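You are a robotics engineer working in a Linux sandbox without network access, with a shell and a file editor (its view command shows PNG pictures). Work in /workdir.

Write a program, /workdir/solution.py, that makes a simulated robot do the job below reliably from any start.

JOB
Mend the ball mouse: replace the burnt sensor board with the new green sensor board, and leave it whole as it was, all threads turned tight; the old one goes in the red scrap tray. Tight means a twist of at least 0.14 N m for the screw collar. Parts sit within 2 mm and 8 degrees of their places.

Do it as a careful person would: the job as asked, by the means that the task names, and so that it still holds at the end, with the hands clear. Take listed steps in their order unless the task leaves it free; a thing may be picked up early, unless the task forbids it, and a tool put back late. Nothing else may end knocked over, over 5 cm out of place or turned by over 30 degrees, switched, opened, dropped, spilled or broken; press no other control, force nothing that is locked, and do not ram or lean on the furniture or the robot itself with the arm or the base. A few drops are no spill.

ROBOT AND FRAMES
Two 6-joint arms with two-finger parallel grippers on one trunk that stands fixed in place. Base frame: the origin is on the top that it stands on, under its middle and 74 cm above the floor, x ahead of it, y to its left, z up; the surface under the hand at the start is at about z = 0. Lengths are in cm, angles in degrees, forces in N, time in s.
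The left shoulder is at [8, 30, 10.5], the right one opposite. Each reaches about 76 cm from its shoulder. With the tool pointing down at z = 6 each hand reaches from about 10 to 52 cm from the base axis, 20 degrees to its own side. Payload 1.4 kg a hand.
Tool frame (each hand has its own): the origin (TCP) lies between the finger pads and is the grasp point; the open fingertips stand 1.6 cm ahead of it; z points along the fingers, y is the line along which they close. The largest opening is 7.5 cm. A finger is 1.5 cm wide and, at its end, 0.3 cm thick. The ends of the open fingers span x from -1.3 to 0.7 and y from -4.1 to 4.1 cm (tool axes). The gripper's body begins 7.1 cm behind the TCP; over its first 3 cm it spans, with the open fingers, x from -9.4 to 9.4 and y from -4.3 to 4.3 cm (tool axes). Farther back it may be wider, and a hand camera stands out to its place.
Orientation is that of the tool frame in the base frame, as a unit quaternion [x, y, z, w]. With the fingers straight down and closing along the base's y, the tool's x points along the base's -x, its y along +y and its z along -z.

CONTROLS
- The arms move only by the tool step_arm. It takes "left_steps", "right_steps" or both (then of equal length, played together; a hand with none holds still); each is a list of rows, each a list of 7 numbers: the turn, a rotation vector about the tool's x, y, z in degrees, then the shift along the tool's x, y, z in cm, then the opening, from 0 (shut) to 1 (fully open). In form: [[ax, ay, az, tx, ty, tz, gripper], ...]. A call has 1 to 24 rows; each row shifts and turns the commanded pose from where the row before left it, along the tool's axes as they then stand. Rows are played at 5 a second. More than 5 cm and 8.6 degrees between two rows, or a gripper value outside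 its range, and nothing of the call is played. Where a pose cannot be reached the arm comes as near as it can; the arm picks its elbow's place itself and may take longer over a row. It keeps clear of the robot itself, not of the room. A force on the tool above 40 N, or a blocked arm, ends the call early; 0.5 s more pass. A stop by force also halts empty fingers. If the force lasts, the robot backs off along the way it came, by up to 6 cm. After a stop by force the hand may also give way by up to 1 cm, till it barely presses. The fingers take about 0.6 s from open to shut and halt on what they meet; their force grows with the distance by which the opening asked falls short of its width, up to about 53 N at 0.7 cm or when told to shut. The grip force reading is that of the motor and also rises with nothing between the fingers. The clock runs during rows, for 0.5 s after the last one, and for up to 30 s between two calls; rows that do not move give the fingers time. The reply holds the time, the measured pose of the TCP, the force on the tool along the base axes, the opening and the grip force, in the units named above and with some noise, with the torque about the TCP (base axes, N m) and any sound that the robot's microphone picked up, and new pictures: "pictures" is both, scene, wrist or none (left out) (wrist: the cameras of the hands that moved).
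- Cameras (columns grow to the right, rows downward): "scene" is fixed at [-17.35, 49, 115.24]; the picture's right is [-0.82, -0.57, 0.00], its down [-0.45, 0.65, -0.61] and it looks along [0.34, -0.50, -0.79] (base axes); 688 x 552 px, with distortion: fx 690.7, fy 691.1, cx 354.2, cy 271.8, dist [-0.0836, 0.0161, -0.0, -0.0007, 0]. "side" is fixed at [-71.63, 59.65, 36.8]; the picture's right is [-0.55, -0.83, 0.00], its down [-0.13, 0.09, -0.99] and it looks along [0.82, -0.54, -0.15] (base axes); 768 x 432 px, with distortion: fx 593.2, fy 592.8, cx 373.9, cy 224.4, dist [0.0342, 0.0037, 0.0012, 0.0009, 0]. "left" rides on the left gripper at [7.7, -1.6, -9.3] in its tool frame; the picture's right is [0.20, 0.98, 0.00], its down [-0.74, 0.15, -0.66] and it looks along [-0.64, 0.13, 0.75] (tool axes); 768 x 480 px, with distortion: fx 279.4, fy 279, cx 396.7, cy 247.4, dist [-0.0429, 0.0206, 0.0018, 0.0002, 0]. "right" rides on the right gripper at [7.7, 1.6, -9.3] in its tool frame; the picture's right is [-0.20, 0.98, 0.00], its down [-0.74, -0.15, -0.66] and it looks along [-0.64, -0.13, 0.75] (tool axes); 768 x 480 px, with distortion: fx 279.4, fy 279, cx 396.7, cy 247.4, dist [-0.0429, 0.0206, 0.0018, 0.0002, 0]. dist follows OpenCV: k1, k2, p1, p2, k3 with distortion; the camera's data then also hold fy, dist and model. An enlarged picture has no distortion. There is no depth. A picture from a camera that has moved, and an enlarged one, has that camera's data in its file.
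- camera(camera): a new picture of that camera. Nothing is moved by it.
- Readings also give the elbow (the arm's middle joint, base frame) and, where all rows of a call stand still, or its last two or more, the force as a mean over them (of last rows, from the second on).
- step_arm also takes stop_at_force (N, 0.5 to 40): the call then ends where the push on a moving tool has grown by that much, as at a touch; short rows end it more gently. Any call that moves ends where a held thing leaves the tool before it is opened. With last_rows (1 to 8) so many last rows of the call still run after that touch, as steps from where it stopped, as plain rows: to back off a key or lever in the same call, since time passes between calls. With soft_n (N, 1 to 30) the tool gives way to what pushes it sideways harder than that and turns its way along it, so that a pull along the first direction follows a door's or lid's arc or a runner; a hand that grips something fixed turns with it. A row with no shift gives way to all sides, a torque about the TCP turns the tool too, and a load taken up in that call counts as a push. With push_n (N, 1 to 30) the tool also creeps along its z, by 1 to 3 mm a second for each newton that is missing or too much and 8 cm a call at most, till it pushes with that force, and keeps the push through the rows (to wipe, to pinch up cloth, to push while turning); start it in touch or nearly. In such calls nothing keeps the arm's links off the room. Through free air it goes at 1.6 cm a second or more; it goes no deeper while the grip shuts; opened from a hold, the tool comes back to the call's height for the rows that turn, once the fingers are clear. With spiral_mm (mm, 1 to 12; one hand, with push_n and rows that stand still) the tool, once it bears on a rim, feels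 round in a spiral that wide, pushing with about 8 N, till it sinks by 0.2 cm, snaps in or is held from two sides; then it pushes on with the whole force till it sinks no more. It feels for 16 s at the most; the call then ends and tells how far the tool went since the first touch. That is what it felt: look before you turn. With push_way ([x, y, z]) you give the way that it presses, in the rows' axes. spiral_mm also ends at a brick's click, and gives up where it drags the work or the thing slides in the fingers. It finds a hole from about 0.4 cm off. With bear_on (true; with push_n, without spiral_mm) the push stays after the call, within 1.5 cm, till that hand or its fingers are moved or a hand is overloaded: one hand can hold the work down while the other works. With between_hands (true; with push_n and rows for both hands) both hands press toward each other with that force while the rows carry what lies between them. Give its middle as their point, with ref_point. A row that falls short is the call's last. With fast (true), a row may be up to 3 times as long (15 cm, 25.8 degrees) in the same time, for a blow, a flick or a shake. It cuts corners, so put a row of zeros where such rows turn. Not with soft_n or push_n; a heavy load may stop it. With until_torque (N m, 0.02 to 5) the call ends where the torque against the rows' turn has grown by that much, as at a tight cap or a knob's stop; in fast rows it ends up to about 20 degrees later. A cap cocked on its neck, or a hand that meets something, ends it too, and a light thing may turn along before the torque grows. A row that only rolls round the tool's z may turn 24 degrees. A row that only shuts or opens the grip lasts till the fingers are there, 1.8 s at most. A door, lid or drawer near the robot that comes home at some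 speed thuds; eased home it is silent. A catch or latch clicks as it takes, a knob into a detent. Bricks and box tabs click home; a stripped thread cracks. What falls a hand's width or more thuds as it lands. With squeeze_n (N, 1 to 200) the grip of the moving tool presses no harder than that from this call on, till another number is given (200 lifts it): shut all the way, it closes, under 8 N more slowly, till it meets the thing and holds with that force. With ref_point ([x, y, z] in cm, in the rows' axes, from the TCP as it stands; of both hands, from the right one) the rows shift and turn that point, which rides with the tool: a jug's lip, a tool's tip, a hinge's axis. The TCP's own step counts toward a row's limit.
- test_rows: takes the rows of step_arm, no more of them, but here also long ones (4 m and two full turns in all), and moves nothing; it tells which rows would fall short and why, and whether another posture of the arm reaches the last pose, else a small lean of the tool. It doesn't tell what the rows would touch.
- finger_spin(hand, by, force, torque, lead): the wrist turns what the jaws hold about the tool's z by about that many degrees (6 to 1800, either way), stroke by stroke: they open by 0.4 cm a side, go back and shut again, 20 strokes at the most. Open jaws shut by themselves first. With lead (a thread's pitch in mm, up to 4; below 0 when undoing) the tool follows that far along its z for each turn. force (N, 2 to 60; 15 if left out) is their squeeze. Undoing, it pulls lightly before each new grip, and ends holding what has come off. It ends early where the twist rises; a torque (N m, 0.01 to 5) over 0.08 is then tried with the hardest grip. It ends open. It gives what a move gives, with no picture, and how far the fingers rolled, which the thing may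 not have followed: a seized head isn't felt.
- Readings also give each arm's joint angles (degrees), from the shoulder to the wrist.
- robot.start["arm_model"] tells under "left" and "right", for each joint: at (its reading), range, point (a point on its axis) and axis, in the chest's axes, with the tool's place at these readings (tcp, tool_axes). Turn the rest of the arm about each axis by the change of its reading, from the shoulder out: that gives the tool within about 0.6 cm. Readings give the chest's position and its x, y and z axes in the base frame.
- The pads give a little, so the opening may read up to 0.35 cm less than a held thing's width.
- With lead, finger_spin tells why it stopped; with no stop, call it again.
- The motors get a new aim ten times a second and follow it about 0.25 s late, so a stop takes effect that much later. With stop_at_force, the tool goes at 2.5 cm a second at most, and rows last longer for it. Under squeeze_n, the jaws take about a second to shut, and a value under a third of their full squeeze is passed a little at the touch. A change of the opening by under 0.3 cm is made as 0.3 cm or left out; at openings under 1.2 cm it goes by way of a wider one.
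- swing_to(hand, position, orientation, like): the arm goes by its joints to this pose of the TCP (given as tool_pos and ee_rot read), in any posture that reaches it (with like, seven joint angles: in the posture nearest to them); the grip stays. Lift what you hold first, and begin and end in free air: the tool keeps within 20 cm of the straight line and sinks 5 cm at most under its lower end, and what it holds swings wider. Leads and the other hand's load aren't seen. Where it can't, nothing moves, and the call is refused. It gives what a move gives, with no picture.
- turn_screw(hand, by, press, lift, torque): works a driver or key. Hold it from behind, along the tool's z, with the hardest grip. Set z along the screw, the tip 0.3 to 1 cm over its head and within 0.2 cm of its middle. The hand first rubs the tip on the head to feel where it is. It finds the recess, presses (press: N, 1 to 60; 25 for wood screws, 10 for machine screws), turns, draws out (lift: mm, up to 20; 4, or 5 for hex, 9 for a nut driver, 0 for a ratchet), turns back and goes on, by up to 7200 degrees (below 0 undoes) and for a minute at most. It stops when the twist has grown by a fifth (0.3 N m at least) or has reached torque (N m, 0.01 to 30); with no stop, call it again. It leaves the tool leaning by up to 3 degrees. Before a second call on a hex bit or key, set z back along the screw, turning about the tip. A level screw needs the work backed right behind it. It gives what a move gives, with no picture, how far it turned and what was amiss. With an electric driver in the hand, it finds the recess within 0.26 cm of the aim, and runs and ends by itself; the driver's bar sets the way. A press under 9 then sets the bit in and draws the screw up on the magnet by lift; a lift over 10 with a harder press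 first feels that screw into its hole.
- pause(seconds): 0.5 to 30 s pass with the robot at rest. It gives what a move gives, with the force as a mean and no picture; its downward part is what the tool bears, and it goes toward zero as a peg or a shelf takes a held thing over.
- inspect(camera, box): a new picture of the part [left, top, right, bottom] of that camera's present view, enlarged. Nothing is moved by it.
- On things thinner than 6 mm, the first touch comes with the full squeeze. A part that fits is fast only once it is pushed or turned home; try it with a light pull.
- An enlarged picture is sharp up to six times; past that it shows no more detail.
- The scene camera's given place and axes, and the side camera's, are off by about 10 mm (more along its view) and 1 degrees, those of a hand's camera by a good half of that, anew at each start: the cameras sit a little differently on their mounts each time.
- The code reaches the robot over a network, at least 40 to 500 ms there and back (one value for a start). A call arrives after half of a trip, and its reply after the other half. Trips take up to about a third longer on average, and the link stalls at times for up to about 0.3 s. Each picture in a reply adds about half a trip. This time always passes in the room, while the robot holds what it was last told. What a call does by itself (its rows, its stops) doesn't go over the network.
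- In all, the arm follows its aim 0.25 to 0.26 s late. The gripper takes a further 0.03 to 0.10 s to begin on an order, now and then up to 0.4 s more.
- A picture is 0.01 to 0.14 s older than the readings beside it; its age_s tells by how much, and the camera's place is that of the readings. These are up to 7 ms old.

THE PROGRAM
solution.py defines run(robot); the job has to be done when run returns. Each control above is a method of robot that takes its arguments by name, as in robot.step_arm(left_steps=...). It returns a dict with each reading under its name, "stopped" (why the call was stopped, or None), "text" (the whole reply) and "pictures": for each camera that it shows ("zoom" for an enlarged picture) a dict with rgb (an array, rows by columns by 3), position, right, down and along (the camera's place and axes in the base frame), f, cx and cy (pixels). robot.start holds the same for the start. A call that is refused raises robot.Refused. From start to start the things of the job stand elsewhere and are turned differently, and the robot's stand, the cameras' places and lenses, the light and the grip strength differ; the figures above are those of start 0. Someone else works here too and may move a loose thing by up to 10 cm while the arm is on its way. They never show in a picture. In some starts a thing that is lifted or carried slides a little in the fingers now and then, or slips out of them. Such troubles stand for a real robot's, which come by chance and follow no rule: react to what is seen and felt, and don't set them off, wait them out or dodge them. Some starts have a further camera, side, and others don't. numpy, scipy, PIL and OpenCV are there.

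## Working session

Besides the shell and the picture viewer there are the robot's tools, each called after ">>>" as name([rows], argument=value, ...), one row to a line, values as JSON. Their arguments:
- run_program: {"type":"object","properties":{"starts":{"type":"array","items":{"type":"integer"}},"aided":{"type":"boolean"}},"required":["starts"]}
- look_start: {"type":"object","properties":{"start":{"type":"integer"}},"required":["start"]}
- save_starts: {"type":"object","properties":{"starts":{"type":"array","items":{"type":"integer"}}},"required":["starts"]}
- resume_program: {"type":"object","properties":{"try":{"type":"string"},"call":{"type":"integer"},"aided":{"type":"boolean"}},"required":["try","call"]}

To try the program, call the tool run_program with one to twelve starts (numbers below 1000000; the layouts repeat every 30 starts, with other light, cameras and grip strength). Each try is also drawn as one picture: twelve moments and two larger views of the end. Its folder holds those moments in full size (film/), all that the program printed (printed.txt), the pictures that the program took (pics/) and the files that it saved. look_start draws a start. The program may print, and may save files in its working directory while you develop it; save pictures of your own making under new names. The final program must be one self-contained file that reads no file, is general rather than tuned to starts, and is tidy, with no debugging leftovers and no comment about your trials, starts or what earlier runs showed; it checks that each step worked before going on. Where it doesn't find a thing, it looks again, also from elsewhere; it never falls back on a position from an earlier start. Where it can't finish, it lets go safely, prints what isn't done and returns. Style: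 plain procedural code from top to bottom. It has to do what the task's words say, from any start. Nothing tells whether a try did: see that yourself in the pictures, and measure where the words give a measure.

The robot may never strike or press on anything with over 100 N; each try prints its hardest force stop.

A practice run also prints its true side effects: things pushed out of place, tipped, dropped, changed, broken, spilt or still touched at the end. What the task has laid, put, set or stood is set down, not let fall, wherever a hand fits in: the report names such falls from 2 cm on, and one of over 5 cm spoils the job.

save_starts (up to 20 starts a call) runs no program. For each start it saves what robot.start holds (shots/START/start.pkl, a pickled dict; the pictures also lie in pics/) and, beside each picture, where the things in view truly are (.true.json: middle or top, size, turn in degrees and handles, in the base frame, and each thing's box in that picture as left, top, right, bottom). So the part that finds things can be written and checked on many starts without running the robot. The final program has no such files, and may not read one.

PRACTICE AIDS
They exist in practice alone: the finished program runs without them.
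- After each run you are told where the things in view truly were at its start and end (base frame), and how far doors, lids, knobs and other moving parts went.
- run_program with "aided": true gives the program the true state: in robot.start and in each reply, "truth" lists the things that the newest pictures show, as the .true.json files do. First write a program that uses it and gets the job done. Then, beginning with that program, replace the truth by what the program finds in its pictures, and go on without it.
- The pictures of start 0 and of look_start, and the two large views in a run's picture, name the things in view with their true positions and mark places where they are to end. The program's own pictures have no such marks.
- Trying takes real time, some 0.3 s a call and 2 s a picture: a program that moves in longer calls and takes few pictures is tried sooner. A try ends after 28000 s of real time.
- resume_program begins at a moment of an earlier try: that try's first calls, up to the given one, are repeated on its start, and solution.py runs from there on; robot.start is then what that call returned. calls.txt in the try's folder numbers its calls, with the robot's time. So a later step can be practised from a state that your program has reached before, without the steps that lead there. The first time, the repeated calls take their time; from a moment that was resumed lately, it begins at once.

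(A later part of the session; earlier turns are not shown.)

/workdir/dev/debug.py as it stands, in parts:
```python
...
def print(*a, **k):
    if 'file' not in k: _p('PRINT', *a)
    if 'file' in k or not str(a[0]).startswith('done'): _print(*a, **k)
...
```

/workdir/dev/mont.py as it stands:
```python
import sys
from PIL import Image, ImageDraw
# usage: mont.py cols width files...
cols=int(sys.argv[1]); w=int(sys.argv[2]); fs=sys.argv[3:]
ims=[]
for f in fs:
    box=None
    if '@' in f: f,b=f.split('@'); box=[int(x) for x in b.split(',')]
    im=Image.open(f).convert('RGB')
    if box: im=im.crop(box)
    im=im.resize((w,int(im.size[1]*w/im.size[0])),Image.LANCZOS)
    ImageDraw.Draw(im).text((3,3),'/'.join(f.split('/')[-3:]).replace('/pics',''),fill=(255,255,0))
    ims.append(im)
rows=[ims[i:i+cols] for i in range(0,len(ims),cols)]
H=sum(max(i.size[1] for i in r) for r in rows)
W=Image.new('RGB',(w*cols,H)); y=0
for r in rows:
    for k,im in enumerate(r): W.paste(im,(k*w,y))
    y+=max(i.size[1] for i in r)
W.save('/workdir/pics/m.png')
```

```bash
cd /workdir; cat dev/p3.py
```

```text
# ---------------------------------------------------------------- picking and placing

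def grasp_of(name, yaw, tilt):
    """The part's pose in the tool frame when it is gripped at this yaw and tilt."""
    axes = downward(yaw, tilt)
    tip = THINGS[name]['tip'] + .6 * np.sin(np.radians(tilt))
    return inverse(pose(axes, [0, 0, tip] - axes @ FINGERTIP))


def stack_top(without=None):
    return max([PIN_TOP] + [seat[2, 3] + THINGS[name]['height'] for name, seat in STACK.items() if name != without])


def headroom(name, where):
    """How far a part has to rise to come clear of the place where it rests."""
    if where == 'mouse':
        return stack_top(name) - THINGS[name]['seat'] + .7
    return 1.5 if where == 'table' else THINGS[where]['height'] + 1


def awkwardness(hand, name, where, T):
    """A cost for holding a part with the tool at T: for nearness to joint limits and to other things."""
    slack = min(posture(hand, raised(T, height))[1] for height in (0, headroom(name, where)))
    if slack < 3:
        return np.inf
    skip = [name, where] + (list(STACK) if where == 'mouse' else [])
    points = apply(T, gripper_points(min(THINGS[name]['width'] + PLAY, FULL_GAP)))
    room = clearance(points[points[:, 2] > T[2, 3]], obstacles(skip)).min()
    return max(0, 4 - room) ** 2 / 4 + max(0, 15 - slack) / 10 + np.hypot(T[0, 3] - 6, T[1, 3] - 30 * SIDE[hand]) / 10


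def free_spot(hand, name, near, margin):
    """A place on the bare table, if possible with this margin round the part, and close to near."""
    reach = np.hypot(*(CELLS[:, :2] - [6, 30 * SIDE[hand]]).T)
    spots = CELLS[ROOM['bare'] & (reach > 19) & (reach < 37) & (CELLS[:, 0] > 13) & (CELLS[:, 0] < 38)]
    unseen = CELLS[~ROOM['seen'] & ~ROOM['bare'], :2]
    things = np.vstack([obstacles([name]), np.c_[unseen, np.tile([-4, 99], (len(unseen), 1))]])
    room = clearance(spots, things) - THINGS[name]['radius']
    if not (room > 2).any():
        return None
    return spots[np.argmax(np.minimum(room, margin) - .06 * np.linalg.norm(spots - near, axis=1))]


def anchor(where):
    """The frame of a destination; the table's is the base frame."""
    return PLACES.get(where, np.eye(4))


def best_berth(hand, name, where, grasp, onward=None):
    """The cost and the pose, in the frame of its destination, at which to put a part down."""
    if where != 'table':
        place = (0, 0, {'mouse': THINGS[name]['seat'], 'tray': .4, 'ring': .1}[where])
    else:
        place = free_spot(hand, name, PLACES[onward or 'mouse'][:3, 3], 3.5 if onward else 6)
    if place is None:
        return np.inf, None
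    yaws = {0: 0, 180: 20} if where == 'mouse' and THINGS[name]['keyed'] else dict.fromkeys(range(0, 360, 30), 0)
    berths = [(pose((0, 0, yaw), place), cost) for yaw, cost in yaws.items()]
    return min(((cost + awkwardness(hand, name, where, anchor(where) @ berth @ inverse(grasp)), berth)
                for berth, cost in berths), key=lambda option: option[0])


def choose_grasp(name, where):
    """The hand and grasp that suit both taking the part and putting it at its destination."""
    source = 'mouse' if name in STACK else 'table'
    yaws = range(0, 360, 180 if THINGS[name]['keyed'] else 30)
    options = []
    for hand in ARMS:
        for tilt in (0,) if name == 'collar' else (0, 10, 20):
            grasps = [grasp_of(name, yaw, tilt) for yaw in yaws]
            costs = [awkwardness(hand, name, source, PLACES[name] @ inverse(grasp)) for grasp in grasps]
            for i in np.argsort(costs)[:2]:
                if costs[i] < np.inf:
                    onward = min(best_berth(hand, name, where, grasps[i])[0], 100)
                    options.append((costs[i] + onward + tilt / 10 + ARMS[hand]['away'] / 2, hand, grasps[i]))
    if not options:
        raise Stuck('the %s is out of reach' % name)
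    return min(options, key=lambda option: option[0])[1:]


def look_again(hand, *names):
    """Find things that are not as expected, and begin the step again."""
    move(hand, raised(tool(hand), max(3, 12 - tool(hand)[2, 3])))
    for name in names:
        search(hand, name)
    raise Retry('the %s was not where it was expected' % names[-1])


def locate(hand, name, span):
    """Measure a thing where it should be; a part in the mouse is placed by the mouse first."""
    target = 'mouse' if name in STACK else name
    if not sight(hand, target, span) and not sight(hand, target, span + 1.5):
        look_again(hand, target)
    if name in STACK and name != 'ball':
        sight(hand, name)


def take_hold(hand, name):
    """Shut the fingers on a part; if the gap is not its width, look for it again."""
    thing = THINGS[name]
    shut_hand(hand, thing['squeeze'])
    if abs(reading(hand, 'finger_gap') - thing['width'] + .1) > .35:
        open_hand(hand, thing['width'] + PLAY)
        look_again(hand, name)


def held_offset(hand, berth):
    """The held part's place, reckoned from a berth in the mouse."""
    return (inverse(PLACES['mouse'] @ berth) @ tool(hand) @ ARMS[hand]['grasp'])[:3, 3]


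def lift_out(hand, name):
    """Draw the gripped part straight up out of the mouse; if the mouse comes along, set it back."""
    arm, berth = ARMS[hand], STACK.pop(name)
    top = headroom(name, 'mouse') + THINGS[name]['seat'] - berth[2, 3]
    for height in np.linspace(0, top, int(top) + 2)[1:]:
        sight(hand, 'mouse')
        move(hand, PLACES['mouse'] @ raised(berth, height) @ inverse(arm['grasp']))
        if height < 1.2:
            move(hand, PLACES['mouse'] @ raised(berth, height) @ inverse(arm['grasp']))
            seen = sight(hand, 'mouse') or sight(hand, 'mouse', 1.5)
            if not seen or held_offset(hand, berth)[2] < height / 3:
                touch_down(hand, 2.5)
                let_go(hand)
                STACK[name] = berth
                raise Retry('the %s did not come off' % name)


def pick(hand, name, grasp):
    thing, arm = THINGS[name], ARMS[hand]
    top = stack_top() - PLACES[name][2, 3] if name in STACK else thing['height']
    clear = top - thing['tip']

    def aim(height):
        return raised(PLACES[name], height) @ inverse(grasp)

    open_hand(hand, thing['width'] + PLAY)
    travel(hand, aim(clear + 3))
    locate(hand, name, 2.5)
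    move(hand, aim(clear + .8), within=.25)
    locate(hand, name, .6)
    for _ in range(4):
        move(hand, aim(0), within=.08)
        locate(hand, name, .4)
        if (np.abs(difference(aim(0), tool(hand))[3:]) < np.multiply(thing['height'] ** .5, [.13, .1, .08])).all():
            break
    take_hold(hand, name)
    arm.update(holds=name, grasp=grasp)
    sight_held(hand)
    if name in STACK:
        lift_out(hand, name)
    else:
        move(hand, raised(tool(hand), 2))


def touch_down(hand, farthest):
    """Lower the held part until the arm lags behind its orders, then ease off."""
    start, ordered = tool(hand), 0
    while ordered < farthest:
        here = tool(hand)
        move(hand, raised(start, here[2, 3] - start[2, 3] - .2))
        ordered += .2
        lag = ordered - (start[2, 3] - tool(hand)[2, 3])
        if lag > .5:
            move(hand, raised(tool(hand), lag - .2))
            return


def let_go(hand):
    name = ARMS[hand]['holds']
    PLACES[name] = tool(hand) @ ARMS[hand]['grasp']
    open_hand(hand, THINGS[name]['width'] + PLAY)


def insert(hand, name, berth):
    """Lower the held part into the mouse by sight, centring it anew above each ledge it has to pass."""
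    thing, arm = THINGS[name], ARMS[hand]

    def aim(height):
        return PLACES['mouse'] @ raised(berth, height) @ inverse(arm['grasp'])

    move(hand, aim(thing['ledges'][0] + .6), within=.15)
    sight_held(hand)
    lag, waits = 0, 0
    for _ in range(45):
        locate(hand, 'mouse', .4)
        x, y, z = held_offset(hand, berth)
        ledge = next((ledge for ledge in thing['ledges'] if z > ledge - .08), None)
        if z < .06 or lag > .6:
            sight_held(hand)
            z = held_offset(hand, berth)[2]
            if z < thing['home']:
                move(hand, raised(tool(hand), max(0, lag - .2)))
                return
            move(hand, aim(z + .5), within=.15)
            lag, waits = 0, 0
            continue
        if ledge is None:
            height = max(z - .4, -.15)
        elif z > ledge + .45 or np.hypot(x, y) > .04 + .008 * waits and z > ledge + .08:
            height, waits = max(z - .8, ledge + .22), waits + 1
        else:
            height, waits = z - .35, 0
        move(hand, aim(height))
        lag = max(0, lag + held_offset(hand, berth)[2] - height - .04) if height < z - .1 else lag
    raise Retry('the %s does not go in' % name)


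def arrived(name, where):
    """Whether a part, as last measured, lies where it should."""
    thing = THINGS[name]
    T = inverse(anchor(where)) @ PLACES[name]
    x, y, z = T[:3, 3]
    if where == 'table':
        return clearance(np.array([[x, y, 0]]), columns([name]))[0] > thing['radius'] + 1.5
    if where == 'tray':
        return abs(x) < 4 and abs(y) < 3 and z < 1.2
    if name == 'ball':
        return np.hypot(x, y) < .6 and abs(z - thing['seat'] * (where == 'mouse')) < .8
    return (np.hypot(x, y) < .19 and abs(z - thing['seat']) < thing['home'] and lean(T) < 4
            and not (thing['keyed'] and abs(wrap(heading(T[:, 0]), 180)) > 7))


def place(hand, name, where, onward=None):
    """Put the held part at its destination, let go, and look where it lies."""
    thing, arm = THINGS[name], ARMS[hand]
    sight_held(hand)
    cost, berth = best_berth(hand, name, where, arm['grasp'], onward)
    if cost == np.inf and where == 'table':
        raise Stuck('there is no room for the %s' % name)
    if cost == np.inf:
        place(hand, name, 'table', where)
        raise Retry('the %s needs another grip' % name)

    def aim(height):
        return anchor(where) @ raised(berth, height) @ inverse(arm['grasp'])

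    travel(hand, aim(headroom(name, where) + 1.3))
    if where == 'table':
        chart(overview(hand), berth[:2, 3])
        if clearance(berth[None, :3, 3], obstacles([name]))[0] < thing['radius'] + .5:
            raise Retry('the place for the %s is taken' % name)
    else:
        locate(hand, where, 2.5)
        move(hand, aim(headroom(name, where) + .5), within=.3)
        locate(hand, where, .6)
    sight_held(hand)
    if where == 'mouse' and thing['ledges']:
        insert(hand, name, berth)
    else:
        move(hand, aim(.9 if where == 'table' else .5), within=.12)
        touch_down(hand, 2.6)
    let_go(hand)
    if where == 'mouse':
        STACK[name] = berth
    rise = stack_top() - thing['seat'] if where == 'mouse' else thing['height']
    move(hand, raised(tool(hand), rise - thing['tip'] + 1))
    if where != 'table':
        locate(hand, where, .6)
    if not sight(hand, name, .8):
        search(hand, name)


def transfer(name, where):
    """Take a part to the mouse, the tray, the ring or a free place on the table."""
    hand = next((hand for hand in ARMS if ARMS[hand]['holds'] == name), None)
    if hand and lost(hand):
        let_go(hand)
        move(hand, raised(tool(hand), 4))
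        search(hand, name)
        hand = None
    if not hand and arrived(name, where):
        return
    if not hand:
        if name == 'collar' and name in STACK and collar_height() < THINGS[name]['home']:
            unscrew()
        hand, grasp = choose_grasp(name, where)
        pick(hand, name, grasp)
    place(hand, name, where)
    if not arrived(name, where):
        raise Retry('the %s is not in its place' % name)


# ---------------------------------------------------------------- the screw collar

def collar_grip(yaw):
    """The tool's pose round the collar, at a yaw of the base frame."""
    mouse = PLACES['mouse']
    collar = mouse @ pose((0, 0, yaw - heading(mouse[:, 0])), (0, 0, THINGS['collar']['seat'] + .2))
    return collar @ inverse(grasp_of('collar', 0, 0))


def collar_sweep():
    """The hand that turns the collar, and the widest range of yaws that is free for it."""
    place = PLACES['mouse'][:3, 3]
    hand = max(ARMS, key=lambda hand: SIDE[hand] * place[1] - 3 * ARMS[hand]['away'])
    things = obstacles(['mouse', *STACK])
    widest, run = [], []
    for yaw in bearing(hand, place) + np.arange(-95, 96, 10):
        T = collar_grip(yaw)
        free = posture(hand, T)[1] > 3 and clearance(apply(T, gripper_points(FULL_GAP)), things).min() > -1
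        run = run + [yaw] if free else []
        widest = max(widest, run, key=len)
    if len(widest) < 5:
        raise Stuck('there is no room to turn the collar')
    return hand, widest[0], widest[-1]


def tool_yaw(hand):
    outward = bearing(hand, PLACES['mouse'][:3, 3])
    return outward + wrap(heading(-tool(hand)[:3, 0]) - outward)


def roll_to(hand, yaw, press=0, step=7, **options):
    """Turn the tool about the collar's axis, aiming lower by press."""
    start = tool_yaw(hand)
    yaws = np.linspace(start, yaw, int(abs(yaw - start) / step) + 2)[1:]
    return follow(hand, [posture(hand, raised(collar_grip(yaw), -press))[0] for yaw in yaws], **options)


def locate_collar(hand, span):
    """Measure the mouse and its collar, which has to stand on the thread."""
    locate(hand, 'mouse', span)
    seen = sight(hand, 'collar') or sight(hand, 'collar', 1.5)
    if not seen or np.hypot(*STACK['collar'][:2, 3]) > .5 or collar_height() > 1:
        look_again(hand, 'mouse', 'collar')


def straddle_collar(hand, yaw):
    """Bring the open fingers round the collar at this yaw, and measure how high it stands."""
    if np.linalg.norm(tool(hand)[:3, 3] - collar_grip(yaw)[:3, 3]) > 1.2:
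        open_hand(hand, FULL_GAP)
        travel(hand, raised(collar_grip(yaw), 7.5))
        locate(hand, 'mouse', 2.5)
        move(hand, raised(collar_grip(yaw), 5.5), within=.25)
        locate_collar(hand, .6)
        move(hand, collar_grip(yaw))
    else:
        roll_to(hand, yaw)
    locate(hand, 'mouse', .6)
    move(hand, collar_grip(yaw), within=.1)
    locate_collar(hand, .4)


def comes_up(hand):
    """If the gripped collar is at the end of its thread, pull lightly and tell whether it rises."""
    for pull in (0, .35, .35):
        if pull:
            move(hand, raised(tool(hand), pull))
        if not (sight(hand, 'mouse') and sight(hand, 'collar', .8)) or collar_height() < THREAD - .05:
            break
        if collar_height() > THREAD + .12:
            move(hand, raised(tool(hand), THREAD - collar_height()))
            return True
    return False


def unscrew():
    """Turn the collar back, stroke by stroke, pulling lightly where the thread may run out."""
    for _ in range(16):
        hand, low, high = collar_sweep()
        straddle_collar(hand, low)
        ending = collar_height() + PITCH * (high - low) / 360 > THREAD - .05
        take_hold(hand, 'collar')
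        try:
            if ending:
                roll_to(hand, high, press=-.5, step=5, until_torque=.15)
            elif collar_height() > .08:
                roll_to(hand, high, press=-.1, until_torque=.25)
            else:
                roll_to(hand, high, press=.4)
            loose = comes_up(hand)
        finally:
            open_hand(hand, FULL_GAP)
        if loose:
            sight(hand, 'collar', .8)
            move(hand, raised(tool(hand), 6))
            return
    raise Stuck('the collar does not come loose')


def tighten(hand, low, drag):
    """Creep on with the gripped collar; tell whether the twist, less the wrist's drag, shows its seat."""
    twists = []
    for _ in range(int((tool_yaw(hand) - low) / 1.3)):
        play(hand, [[0, 0, 1.3, 0, 0, 0]] + [np.zeros(6)] * 3)
        twists.append(reading(hand, 'ft_torque')[2] - drag)
        fingers_slide = sum(twist > TIGHT - .1 for twist in twists) > 25
        if twists[-1] > TIGHT or fingers_slide:
            return True
    return False


def screw_on():
    """Screw the collar down until it is tight on its seat."""
    transfer('collar', 'mouse')
    turned, drags, tight = 0, [], False
    while not tight and turned < 2200:
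        hand, low, high = collar_sweep()
        straddle_collar(hand, high)
        take_hold(hand, 'collar')
        try:
            if not roll_to(hand, low, press=.5, step=7 if collar_height() > .15 else 4, until_torque=.12):
                drags.append(reading(hand, 'ft_torque')[2])
            tight = tighten(hand, low, np.clip(min(drags, default=.05), 0, .15))
        finally:
            open_hand(hand, FULL_GAP)
        turned += high - low
    straddle_collar(hand, tool_yaw(hand))
    move(hand, raised(tool(hand), 7))
    if not tight or collar_height() > .12:
        persist(transfer, 'collar', 'table')
        raise Retry('the collar did not run down onto its seat')


# ---------------------------------------------------------------- the job

def begin(robot):
    start = robot.start
    ROOM.update(robot=robot, readings={}, stands=[], seen=np.zeros(len(CELLS), bool), bare=np.zeros(len(CELLS), bool))
    for hand in SIDE:
        model = start['arm_model'][hand]
        axes, points, zero, limits = (np.array(model[key], float)[list(JOINTS)]
                                      for key in ('axis', 'point', 'at', 'range'))
        u, _, v = np.linalg.svd(np.transpose(model['tool_axes']))
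        ARMS[hand] = {
            'chest': pose(np.transpose(start['chest axes']), start['chest position']),
            'axes': axes / np.linalg.norm(axes, axis=1)[:, None], 'points': points, 'zero': zero,
            'limits': limits.T, 'tool': pose(u @ v, model['tcp']),
            'errors': np.zeros(17), 'landmark': None, 'learnt at': zero,
            'doubt': np.diag([1.5] * 3 + [2] * 3 + [.7] * 5 + [.3] * 3 + [1] * 3) ** 2,
            'lens': start['pictures'][hand], 'calibrated': 0, 'gap': FULL_GAP, 'holds': None, 'away': True}
    note(start)
    for hand, arm in ARMS.items():
        arm['mount'] = arm['read mount'] = inverse(read_pose(hand)) @ camera_pose(start['pictures'][hand])


def persist(step, *arguments):
    """Carry out a step, beginning it again after a mishap."""
    for _ in range(8):
        try:
            return step(*arguments)
        except Retry as trouble:
            print('once more:', trouble)
    raise Stuck('a step failed again and again')


def stand_down(hand):
    """Set down whatever the hand still holds, and take the hand away."""
    arm = ARMS[hand]
    if arm['holds'] and not lost(hand):
        try:
            place(hand, arm['holds'], 'table')
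        except (Retry, Stuck):
            if arm['holds'] and not lost(hand):
                touch_down(hand, 20)
    if arm['gap'] == 0:
        open_hand(hand, reading(hand, 'finger_gap') + PLAY)
    if not arm['away']:
        withdraw(hand)


def run(robot):
    steps = [('find the parts', survey),
             ('take the collar off', transfer, 'collar', 'table'),
             ('put the ball on its ring', transfer, 'ball', 'ring'),
             ('take the cup off', transfer, 'cup', 'table'),
             ('take the lens off', transfer, 'lens', 'table'),
             ('put the burnt board in the tray', transfer, 'burnt board', 'tray'),
             ('fit the green board', transfer, 'green board', 'mouse'),
             ('fit the lens', transfer, 'lens', 'mouse'),
             ('fit the cup', transfer, 'cup', 'mouse'),
             ('put the ball back', transfer, 'ball', 'mouse'),
             ('screw the collar tight', screw_on)]
    begin(robot)
    try:
        while steps:
            persist(*steps[0][1:])
            print('done:', steps.pop(0)[0])
    except (Stuck, robot.Refused) as trouble:
        print('stopped: %s; not done: %s' % (trouble, ', '.join(step[0] for step in steps)))
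    for hand in sorted(ARMS, key=lambda hand: ARMS[hand]['away']):
        try:
            persist(stand_down, hand)
        except (Stuck, robot.Refused) as trouble:
            print('the %s hand is not clear: %s' % (hand, trouble))
```

```bash
cd /workdir; cat dev/debug.py; cat dev/mk.sh; cat dev/load.py; cat dev/t23.py; cat dev/x2.py; ls runs/022_start71 | head -5; ls runs/022_start71 | grep -E 'f0(59|60|61)' ; grep -nE '^\[ ?(59[0-9]|60[0-9]|61[0-9])' runs/022_start71/dbg.txt | cut -c1-220 | head -60
```

```text
# ======== development wrapper (never part of the final file)
import pickle as _pk, traceback as _tb, time as _tm
np.set_printoptions(precision=2, suppress=True, linewidth=200)
_D = dict(n=0, pic=0, log=open('dbg.txt', 'w'), fits=[])
def _p(*a):
    print('[%d %.0fs]' % (_D['n'], ROOM['readings'].get('time', 0)), *a, file=_D['log'], flush=True)
class _Robot:
    def __init__(s, r): s.r = r; s.start = r.start; s.Refused = r.Refused
    def __getattr__(s, k):
        f = getattr(s.r, k)
        def g(**kw):
            _D['n'] += 1; r = f(**kw)
            if r.get('stopped'): _p('STOPPED', r['stopped'])
            ex = [l for l in r['text'].split('\n') if l and not l.startswith(('left', 'right', 'chest', 'time'))]
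            if k == 'step_arm' and ex: _p('TEXT', ex)
            return r
        return g
_measure = measure
def measure(picture, thing, T, screens, span, yaws, spread):
    T1, q = _measure(picture, thing, T, screens, span, yaws, spread)
    name = next((n for n, t in THINGS.items() if t['edges'][0] is thing['edges'][0] and t['colour'] == thing['colour']), 'fingers')
    _D['fits'].append((_D['n'], name, T, T1, q, {k: v for k, v in picture.items() if k not in ('rgb', 'soft')}, [(at, m, solid.astype(np.float16)) for solid, at, m in screens[:4]], {n: T.copy() for n, T in PLACES.items()}))
    _D['q'] = max(q, _D['q']) if _D.get('qn') == _D['n'] else q; _D['qn'] = _D['n']
    try:
        P, N, W = edge_points(picture, thing, T1, screens); uv = project(picture, apply(T1, P)); off, g = nearest_edges(picture, uv, N, W, 3)
        im = (255 * (picture['rgb'] / 255.) ** .7).astype(np.uint8)
        for u, ok in zip(uv, (np.abs(off) < 1.5) & (g > .026)):
            cv2.circle(im, tuple((u * 16).round().astype(int)), 20, (0, 255, 0) if ok else (255, 0, 255), -1, cv2.LINE_AA, 4)
        cv2.imwrite('f%04d_%s_%02d.jpg' % (_D['n'], name.split()[0], q * 99), im[..., ::-1], [cv2.IMWRITE_JPEG_QUALITY, 80])
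    except Exception: pass
    return T1, q
def _pz(T): return '%s yaw %.1f lean %.1f' % (T[:3, 3], heading(T[:, 0]), lean(T))
def _wrap(name, after):
    f = globals()[name]
    def g(*a, **k):
        r = f(*a, **k); after(r, *a, **k); return r
    globals()[name] = g
_wrap('sight', lambda r, h, n, span=.4, guess=None: _p('sight', h, n, span, r, 'q %.2f' % _D.get('q', 0), (_pz(STACK[n]) + ' in mouse' if n in STACK else _pz(PLACES[n])) if r else ''))
_wrap('sight_held', lambda r, h: _p('held', ARMS[h]['holds'], r, 'q %.2f' % _D['q'], ARMS[h]['grasp'][:3, 3], 'up', ARMS[h]['grasp'][:2, 2] * 57.3, 'gap', reading(h, 'finger_gap')))
_wrap('calibrate', lambda r, h: _p('calibrate', h, 'q %.2f' % _D['q'], ARMS[h]['mount'][:3, 3], ARMS[h]['read mount'][:3, 3]))
_wrap('choose_grasp', lambda r, n, w: _p('GRASP', n, w, r[0], 'tilt %.0f' % (180 - lean(r[1])), 'yaw %.0f' % heading(-(PLACES[n] @ inverse(r[1]))[:3, 0])))
_wrap('held_offset', lambda r, h, b: _p('  offset', r, 'F', reading(h, 'force')))
_wrap('let_go', lambda r, h: _p('let go', _pz(tool(h) @ ARMS[h]['grasp'])))
_wrap('straddle_collar', lambda r, h, y: _p('COLLAR %.3f yaw %.0f mouse yaw %.1f' % (collar_height(), y, heading(PLACES['mouse'][:, 0]))))
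_wrap('tighten', lambda r, h, l, t: _p('TIGHTEN', r, 'limit %.2f' % t, 'yaw %.1f' % tool_yaw(h), reading(h, 'ft_torque')))
_wrap('roll_to', lambda r, h, y, **k: k and _p('rolled', r, 'to %.1f' % tool_yaw(h), reading(h, 'ft_torque'), reading(h, 'force')))
_wrap('collar_sweep', lambda r: _p('sweep', r))
_wrap('search', lambda r, h, n: _p('SEARCHED', n, _pz(PLACES[n]), n in STACK))
_wrap('touch_down', lambda r, h, f: _p('touched', _pz(tool(h) @ ARMS[h]['grasp']), 'F', reading(h, 'force')))
_wrap('travel', lambda r, h, g: _p('travel', h, tool(h)[:3, 3], 'goal', g[:3, 3]))
_wrap('shut_hand', lambda r, h, s: _p('shut', reading(h, 'finger_gap'), reading(h, 'gripper_force'), 'F', reading(h, 'force')))
def _map():
    im = np.zeros((50, 105, 3), np.uint8); im[ROOM['seen'].reshape(50, 105)] = (0, 0, 255); im[ROOM['bare'].reshape(50, 105)] = (120, 170, 200)
    im = cv2.resize(im, None, fx=6, fy=6, interpolation=cv2.INTER_NEAREST)
    for x, y, r, t in columns(): cv2.circle(im, (int((y + 52.5) * 6), int((x - 7.5) * 6)), int(r * 6), (255, 255, 255), 1)
    cv2.imwrite('map%04d.png' % _D['n'], im[::-1, ::-1])
def _snap(tag):
    _pk.dump((ARMS, PLACES, STACK, {k: v for k, v in ROOM.items() if k in ('seen', 'bare', 'stands')}), open('state%04d_%s.pkl' % (_D['n'], tag.replace(' ', '')), 'wb'))
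_wrap('survey', lambda r: (_map(), _p('errors', *[a['errors'] for a in ARMS.values()])))
_wrap('transfer', lambda r, n, w: (_p('DONE', n, w), _snap(n + '_' + w)))
_print = print
def print(*a, **k):
    if 'file' not in k: _p('PRINT', *a)
    if 'file' in k or not str(a[0]).startswith('done'): _print(*a, **k)
_run = run
def run(robot):
    t = _tm.time()
    try: _run(_Robot(robot))
    except Exception: print(_tb.format_exc()[-900:])
    _map(); _p('errors', *[a['errors'] for a in ARMS.values()]); print('real time %.0f cpu %.0f' % (_tm.time() - t, _tm.process_time()))
    _pk.dump(_D['fits'], open('fits.pkl', 'wb'))
#!/bin/bash
cd /workdir; if [ "$1" = final ]; then cat dev/p1.py dev/p2.py dev/p3.py > solution.py; else cat dev/p1.py dev/p2.py dev/p3.py dev/debug.py $1 > solution.py; fi; cat dev/p1.py dev/p2.py dev/p3.py > dev/sol.py; python -c "
import sys,time; sys.path.insert(0,'dev'); t=time.time(); import sol; print('ok',round(time.time()-t,2))"; wc -l dev/sol.py
import pickle, glob, json, numpy as np, sys, cv2
from PIL import Image
sys.path.insert(0,'/workdir/dev')
np.set_printoptions(precision=2, suppress=True, linewidth=200)
def load(run):
    d=glob.glob('/workdir/runs/%s*/'%run)[0]
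    fits=pickle.load(open(d+'fits.pkl','rb'))
    metas=[(f,json.load(open(f))) for f in sorted(glob.glob(d+'pics/*_zoom.json'))]
    out=[]
    for n,name,T0,T1,q,meta,screens,places in fits:
        best=min(metas,key=lambda m: np.abs(np.array(m[1]['position'])-meta['position']).sum()+abs(m[1]['f']-meta['f'])+abs(m[1]['cx']-meta['cx'])+abs(m[1]['cy']-meta['cy'])+abs(m[1].get('age_s',0)-meta.get('age_s',0)))
        out.append(dict(n=n,name=name,T0=T0,T1=T1,q=q,meta=meta,screens=[(s.astype(float),at,m) for at,m,s in screens],places=places,file=best[0].replace('.json','.png')))
    return out
def pic(f):
    p=dict(f['meta']); p['rgb']=np.array(Image.open(f['file']).convert('RGB')); return p
def overlay(p,thing,T,screens,out,S):
    P,N,W=S.edge_points(p,thing,T,screens); uv=S.project(p,S.apply(T,P)); off,g=S.nearest_edges(p,uv,N,W,3)
    im=(255*(p['rgb']/255.)**.7).astype(np.uint8)
    for u,ok in zip(uv,(np.abs(off)<1.5)&(g>.026)):
        cv2.circle(im,tuple((u*16).round().astype(int)),20,(0,255,0) if ok else (255,0,255),-1,cv2.LINE_AA,4)
    Image.fromarray(im).save(out)
# survey pictures of the mouse: the composite outline, true reading against its twin
from load import *
import sol as S, glob, os
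from multiprocessing import Pool
def job(run):
    F=load(run); res=[]; seen=set()
    for n in ('burnt board','lens','cup','ball','collar'): S.STACK[n]=S.pose(place=(0,0,S.THINGS[n]['seat']))
    th=S.assembled_mouse(True); sp=(*th['turns'],1,1,1)
    for f in sorted(F,key=lambda f:-f['q']):
        if f['name']!='mouse' or f['n']>30 or f['n'] in seen: continue
        seen.add(f['n']); p=pic(f)
        r=[S.measure(p,th,f['T1'],f['screens'],2.5,y,sp) for y in ([-7,0,7],[83,90,97])]
        res.append((f['n'],f['q'],r[0][1],r[1][1],S.visible(p,S.best(r)[0],th['edges'][0][0],[]).mean(),np.linalg.norm((r[0][0]-f['T1'])[:3,3])))
    return run,sorted(res)
if __name__=='__main__':
    runs=[os.path.basename(d) for d in sorted(glob.glob('/workdir/runs/021_*'))]
    for run,res in Pool(2).map(job,runs): print(run[-2:],' | '.join('%d: %.2f>%.2f/%.2f in%.2f d%.1f'%r for r in res))

def restore(robot, path):
    a, p, s, r = _pk.load(open(path, 'rb'))
    ARMS.update(a); PLACES.update(p); STACK.update(s); ROOM.update(r); ROOM.update(robot=robot, readings={})
    note(robot.start)

def truth(r):
    return [(t['name'], {k: v for k, v in t.items() if k not in ('name', 'box', 'size', 'handles')}) for t in r.get('truth', []) if 'collar' in t['name'] or 'mouse' in t['name'] or 'base' in t['name']]

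def _run(robot):
    restore(robot, '/workdir/runs/017_start34/state0178_collar_table.pkl')
    h = 'left'; ARMS[h]['gap'] = FULL_GAP
    STACK['collar'] = pose(place=(0, 0, 2.09))
    settle('mouse', pose((0, 0, 90.3), (33.3, .31, 0)))
    sight(h, 'mouse', 1)
    def T(): print('   ', [(n[:6], t['centre'], t['yaw']) for n, t in truth(robot.camera(camera='scene'))])
    T()
    shut_hand(h, 30)
    y0 = tool_yaw(h)
    for i in range(1, 17):
        play(h, [[0, 0, -7, 0, 0, 0]] + [np.zeros(6)] * 2)
        print('yaw %.1f' % (tool_yaw(h) - y0), 'tq', reading(h, 'ft_torque'), 'F', reading(h, 'force'), 'z %.2f' % tool(h)[2, 3])
        if i % 4 == 0: T()
        if reading(h, 'ft_torque')[2] < -.3: break
    T()
    for i in range(8):
        play(h, [[0, 0, 0, 0, 0, -.1]] + [np.zeros(6)] * 2)
        print('up', i, 'tq', reading(h, 'ft_torque'), 'F', reading(h, 'force'), 'z %.2f' % tool(h)[2, 3])
    T()
calls.txt
dbg.txt
f0001_fingers_99.jpg
f0003_fingers_99.jpg
f0006_fingers_96.jpg
f0590_collar_88.jpg
f0592_collar_88.jpg
f0595_mouse_93.jpg
f0597_mouse_96.jpg
f0598_collar_84.jpg
f0605_collar_85.jpg
f0606_mouse_87.jpg
f0608_mouse_82.jpg
f0610_mouse_71.jpg
f0611_mouse_76.jpg
f0613_mouse_72.jpg
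f0615_mouse_71.jpg
f0617_mouse_70.jpg
f0619_mouse_69.jpg
375:[590 766s] held collar True q 0.89 [0.15 0.   3.05] up [-0.19  0.42] gap 5.81
376:[592 768s] held collar True q 0.89 [0.16 0.   3.05] up [-0.21  0.42] gap 5.81
377:[594 773s] travel left [29.11  0.48 13.46] goal [29.32  0.78 13.24]
378:[595 773s] sight left mouse 2.5 True q 0.94 [29.55  0.78  0.04] yaw -89.6 lean 0.0
379:[597 775s] sight left mouse 0.6 True q 0.97 [29.52  0.76  0.02] yaw -89.7 lean 0.1
380:[598 775s] held collar True q 0.86 [0.15 0.01 3.05] up [-0.19  0.36] gap 5.81
381:[605 783s] held collar True q 0.87 [0.15 0.   3.05] up [-0.17  0.44] gap 5.81
382:[606 783s] sight left mouse 0.4 True q 0.88 [29.33  0.64 -0.14] yaw -89.5 lean 6.8
383:[606 783s]   offset [-0.33  0.57  5.05] F [-1.4  3.4 -2. ]
384:[607 786s]   offset [-0.08 -0.34  4.58] F [-4.4  3.6 -3.4]
385:[608 786s] sight left mouse 0.4 True q 0.83 [29.21  0.61 -0.29] yaw -89.0 lean 9.7
386:[608 786s]   offset [-0.19 -0.06  4.79] F [-4.4  3.6 -3.4]
387:[609 788s]   offset [-0.15 -0.17  4.66] F [-1.6  0.8  0.7]
388:[610 788s] sight left mouse 0.4 False q 0.72 
389:[611 788s] sight left mouse 1.9 True q 0.77 [29.11  0.57 -0.4 ] yaw -88.8 lean 9.9
390:[611 788s]   offset [-0.03 -0.02  4.83] F [-1.6  0.8  0.7]
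391:[612 791s]   offset [-0.12 -0.12  4.6 ] F [-1.5  1.3  0.2]
392:[613 791s] sight left mouse 0.4 True q 0.74 [29.16  0.58 -0.43] yaw -88.8 lean 9.7
393:[613 791s]   offset [-0.01  0.05  4.61] F [-1.5  1.3  0.2]
394:[614 793s]   offset [-0.22 -0.23  4.53] F [-0.1 -0.4  2.3]
395:[615 793s] sight left mouse 0.4 True q 0.72 [29.09  0.55 -0.39] yaw -88.8 lean 9.8
396:[615 793s]   offset [-0.06 -0.09  4.55] F [-0.1 -0.4  2.3]
397:[617 794s] sight left mouse 0.4 True q 0.72 [29.13  0.59 -0.38] yaw -88.8 lean 9.6
398:[617 794s]   offset [-0.06 -0.09  4.54] F [ 1.8 -1.3  2.4]
399:[619 796s] sight left mouse 0.4 True q 0.70 [29.13  0.6  -0.4 ] yaw -88.9 lean 9.5
400:[619 796s]   offset [-0.05 -0.08  4.56] F [-0.5  0.1 -0.4]
```

```bash
cd /workdir; python dev/mont.py 3 600 runs/022_start71/f0597_mouse_96.jpg runs/022_start71/f0606_mouse_87.jpg runs/022_start71/f0608_mouse_82.jpg
```

```text
(no output)
```

View /workdir/pics/m.png

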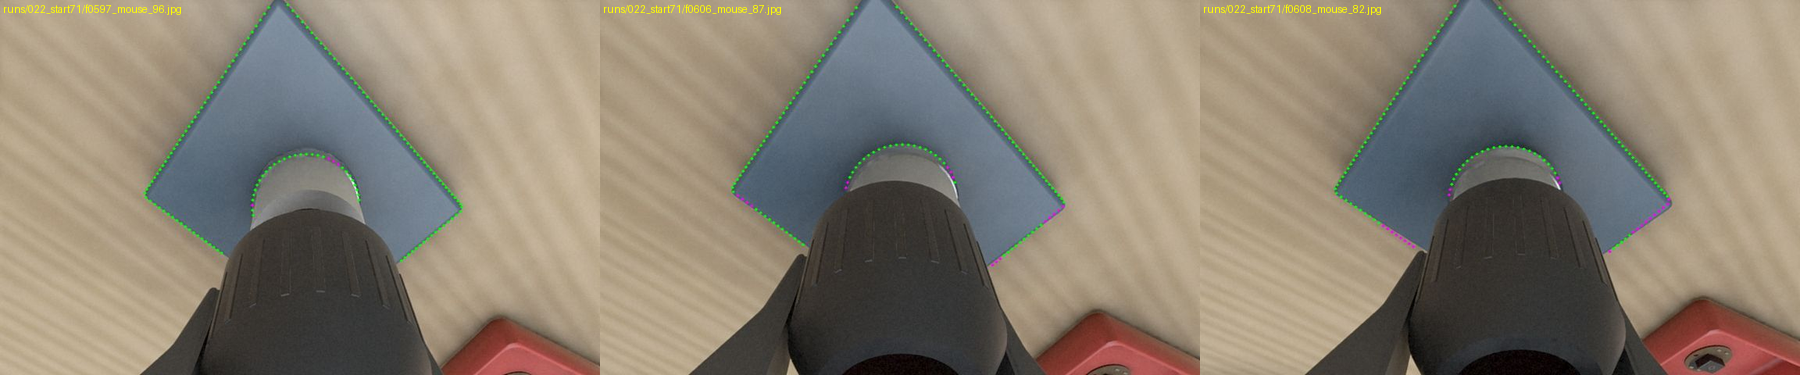

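```bash
cd /workdir; python - <<'E'
import glob,re,numpy as np
tot=0; rows=[]
for f in sorted(glob.glob('runs/02[0-2]_*/dbg.txt')):
    L=[]
    for l in open(f):
        m=re.match(r'\[(\d+) .*sight (\w+) mouse ([\d.]+) True q ([\d.]+) .* lean ([\d.]+)',l)
        if m: L.append((int(m[1]),float(m[3]),float(m[4]),float(m[5])))
    L=np.array(L); tot+=len(L)
    bad=L[L[:,3]>.7]
    print(f.split('/')[1],len(L),'minq %.2f'%L[:,2].min(),' '.join('%d:%.1f(q%.2f)'%(b[0],b[3],b[2]) for b in bad[:8]))
E
grep -nE 'PRINT|SEARCH|DONE' runs/022_start67/dbg.txt | cut -c1-200
```

```text
020_start31 123 minq 0.80 26:1.2(q0.80)
020_start32 122 minq 0.78 110:3.2(q0.97) 112:3.6(q0.98) 114:3.5(q0.95) 118:3.1(q0.96) 194:2.7(q0.78) 619:1.4(q0.97)
020_start33 120 minq 0.75 13:5.8(q0.75) 40:0.9(q1.00)
020_start35 146 minq 0.84 
020_start36 123 minq 0.78 118:1.5(q1.00) 120:1.3(q1.00)
020_start37 132 minq 0.77 14:2.1(q0.77) 43:1.3(q1.00) 119:0.9(q0.95) 569:2.5(q0.92) 571:2.7(q0.91) 577:2.5(q0.92) 579:2.6(q0.92) 583:2.3(q0.92)
020_start38 133 minq 0.79 
020_start39 132 minq 0.82 28:1.8(q1.00) 40:2.0(q0.99) 52:0.8(q1.00) 82:1.4(q1.00) 96:1.0(q1.00) 165:0.8(q0.97)
020_start40 127 minq 0.80 
020_start42 128 minq 0.77 14:3.0(q0.87) 40:1.5(q1.00)
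020_start43 120 minq 0.78 14:1.3(q0.88) 116:2.3(q0.97) 122:0.9(q0.95) 547:1.4(q0.95)
020_start44 118 minq 0.75 26:3.5(q0.83) 29:0.8(q1.00)
021_start45 116 minq 0.76 13:2.7(q0.85) 119:1.9(q0.99) 121:1.1(q0.99) 123:0.8(q0.98) 534:3.0(q0.97)
021_start46 117 minq 0.84 118:2.2(q0.99) 120:1.9(q0.99) 122:1.0(q0.99) 124:1.2(q0.97) 156:0.9(q0.95)
021_start47 125 minq 0.78 14:2.3(q0.78) 26:2.4(q0.93) 558:0.8(q0.97) 560:1.0(q0.95) 568:0.8(q1.00)
021_start48 124 minq 0.75 8:0.8(q0.75) 15:2.0(q0.89) 27:5.6(q0.77)
021_start49 113 minq 0.61 111:3.7(q0.89) 113:8.4(q0.86) 115:9.4(q0.72) 117:9.4(q0.64) 119:9.1(q0.61)
021_start51 128 minq 0.81 13:0.9(q0.85) 44:1.4(q1.00) 117:1.6(q0.99) 119:1.3(q1.00) 121:0.8(q1.00) 570:0.9(q0.95) 590:1.0(q1.00) 592:0.9(q1.00)
021_start52 123 minq 0.86 113:2.6(q0.98) 522:0.9(q0.93) 524:0.8(q0.93)
021_start54 125 minq 0.76 39:0.8(q1.00) 188:1.1(q0.97)
021_start55 115 minq 0.83 43:1.6(q1.00) 60:0.8(q1.00)
021_start56 123 minq 0.79 41:0.8(q1.00) 494:1.6(q0.93)
021_start57 17 minq 0.55 8:4.9(q0.74) 14:3.8(q0.57) 45:0.8(q0.88) 50:0.9(q0.77) 59:1.9(q0.76) 63:2.6(q0.76) 70:3.2(q0.74) 77:5.6(q0.73)
021_start58 122 minq 0.78 26:1.4(q0.82) 575:0.8(q1.00)
022_start57 113 minq 0.62 115:7.2(q0.88) 117:9.1(q0.78) 119:5.6(q0.62) 121:8.9(q0.77) 123:9.1(q0.65)
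022_start59 124 minq 0.77 58:1.6(q1.00) 72:1.3(q1.00)
022_start60 129 minq 0.78 26:4.4(q0.81) 116:1.7(q0.99) 118:1.0(q0.99) 120:0.9(q0.95)
022_start64 119 minq 0.77 
022_start67 57 minq 0.74 118:1.6(q0.95) 120:0.9(q0.97)
022_start71 207 minq 0.68 606:6.8(q0.88) 608:9.7(q0.83) 611:9.9(q0.77) 613:9.7(q0.74) 615:9.8(q0.72) 617:9.6(q0.72) 619:9.5(q0.70) 621:9.6(q0.71)
022_start76 128 minq 0.78 
022_start80 124 minq 0.78 
022_start83 124 minq 0.79 122:0.8(q0.99) 542:2.6(q0.99) 549:2.4(q0.95) 551:2.4(q0.97) 553:2.0(q0.95) 557:2.0(q0.96) 559:1.8(q0.96) 561:2.0(q0.99)
022_start87 131 minq 0.78 121:2.5(q0.99) 573:1.1(q0.95) 577:1.0(q0.96) 579:1.1(q1.00) 581:0.8(q1.00) 583:0.8(q1.00)
20:[25 29s] PRINT done: find the parts
88:[144 186s] DONE collar table
89:[144 186s] PRINT done: take the collar off
111:[193 236s] DONE ball ring
112:[193 236s] PRINT done: put the ball on its ring
134:[238 282s] DONE cup table
135:[238 282s] PRINT done: take the cup off
160:[296 341s] DONE lens table
161:[296 341s] PRINT done: take the lens off
185:[339 383s] DONE burnt board tray
186:[339 383s] PRINT done: put the burnt board in the tray
199:[364 413s] PRINT once more: the green board slipped out
228:[405 476s] PRINT stopped: the green board is not to be found; not done: fit the green board, fit the lens, fit the cup, put the ball back, screw the collar tight
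230:[406 480s] PRINT real time 584 cpu 54
```

```bash
cd /workdir; python dev/mont.py 3 600 runs/022_start57/f0113_mouse*.jpg runs/022_start57/f0115_mouse*.jpg runs/021_start49/f0111_mouse*.jpg runs/020_start32/f0112_mouse*.jpg runs/020_start37/f0571_mouse*.jpg runs/022_start83/f0542_mouse*.jpg; sed -n 186,228p runs/022_start67/dbg.txt | cut -c1-170
```

```text
[339 383s] PRINT done: put the burnt board in the tray
[339 383s] GRASP green board mouse left tilt 0 yaw -116
[342 391s] travel left [36.78 22.4   8.81] goal [36.59 22.32  6.55]
[343 391s] sight left green board 2.5 True q 0.83 [36.78 23.32  1.05] yaw 66.8 lean 0.0
[345 394s] sight left green board 0.6 True q 0.96 [36.75 23.29  1.08] yaw 66.9 lean 0.3
[351 399s] sight left green board 0.4 True q 0.84 [36.73 23.22  1.07] yaw 66.4 lean 0.1
[355 403s] sight left green board 0.4 True q 0.86 [36.72 23.18  1.1 ] yaw 66.5 lean 0.2
[358 405s] sight left green board 0.4 True q 0.84 [36.71 23.22  1.08] yaw 66.6 lean 0.2
[359 407s] shut 1.12 23.4 F [ 2.5 -0.9  0.6]
[360 407s] held green board True q 0.93 [0.15 0.01 2.06] up [0.22 0.02] gap 1.12
[362 409s] held green board True q 0.94 [0.16 0.01 2.06] up [-0.23  0.09] gap 1.08
[364 411s] STOPPED stopped in row 6 (left hand): the held thing left the tool; the commanded pose is now the measured one
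[364 411s] TEXT ['stopped in row 6 (left hand): the held thing left the tool; the commanded pose is now the measured one']
[364 413s] PRINT once more: the green board slipped out
[365 415s] let go [31.99 11.13  5.92] yaw 90.7 lean 0.4
[368 416s] sight left green board 2.5 False q 0.45 
[369 416s] sight left green board 2.5 False q 0.25 
[370 424s] travel left [20.15 22.02 16.26] goal [20. 22. 16.]
[372 424s] sight left green board 2.5 False q 0.19 
[373 424s] sight left green board 2.5 False q 0.16 
[374 431s] travel left [19.77  4.93 16.13] goal [20.  5. 16.]
[376 431s] sight left green board 2.5 False q 0.19 
[377 431s] sight left green board 2.5 False q 0.30 
[378 436s] travel left [28.33 17.85 15.81] goal [28. 18. 16.]
[380 436s] sight left green board 2.5 False q 0.30 
[381 436s] sight left green board 2.5 False q 0.23 
[382 443s] travel left [27.19 34.22 15.96] goal [27. 34. 16.]
[384 443s] sight left green board 2.5 False q 0.32 
[385 443s] sight left green board 2.5 False q 0.16 
[386 450s] travel left [19.88 12.   16.15] goal [20. 12. 16.]
[388 450s] sight left green board 2.5 False q 0.19 
[389 450s] sight left green board 2.5 False q 0.20 
[391 459s] travel right [ 20.1  -22.05  15.96] goal [ 20. -22.  16.]
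[393 459s] sight right green board 2.5 False q 0.18 
[394 463s] travel right [20.   -5.07 16.06] goal [20. -5. 16.]
[396 463s] sight right green board 2.5 False q 0.15 
[397 467s] travel right [ 28.1  -17.82  15.93] goal [ 28. -18.  16.]
[399 467s] sight right green board 2.5 False q 0.00 
[400 472s] travel right [ 27.07 -34.11  15.84] goal [ 27. -34.  16.]
[402 472s] sight right green board 2.5 False q 0.00 
[403 476s] travel right [ 19.87 -11.88  16.29] goal [ 20. -12.  16.]
[405 476s] sight right green board 2.5 False q 0.00 
[405 476s] PRINT stopped: the green board is not to be found; not done: fit the green board, fit the lens, fit the cup, put the ball back, screw the collar tight
```

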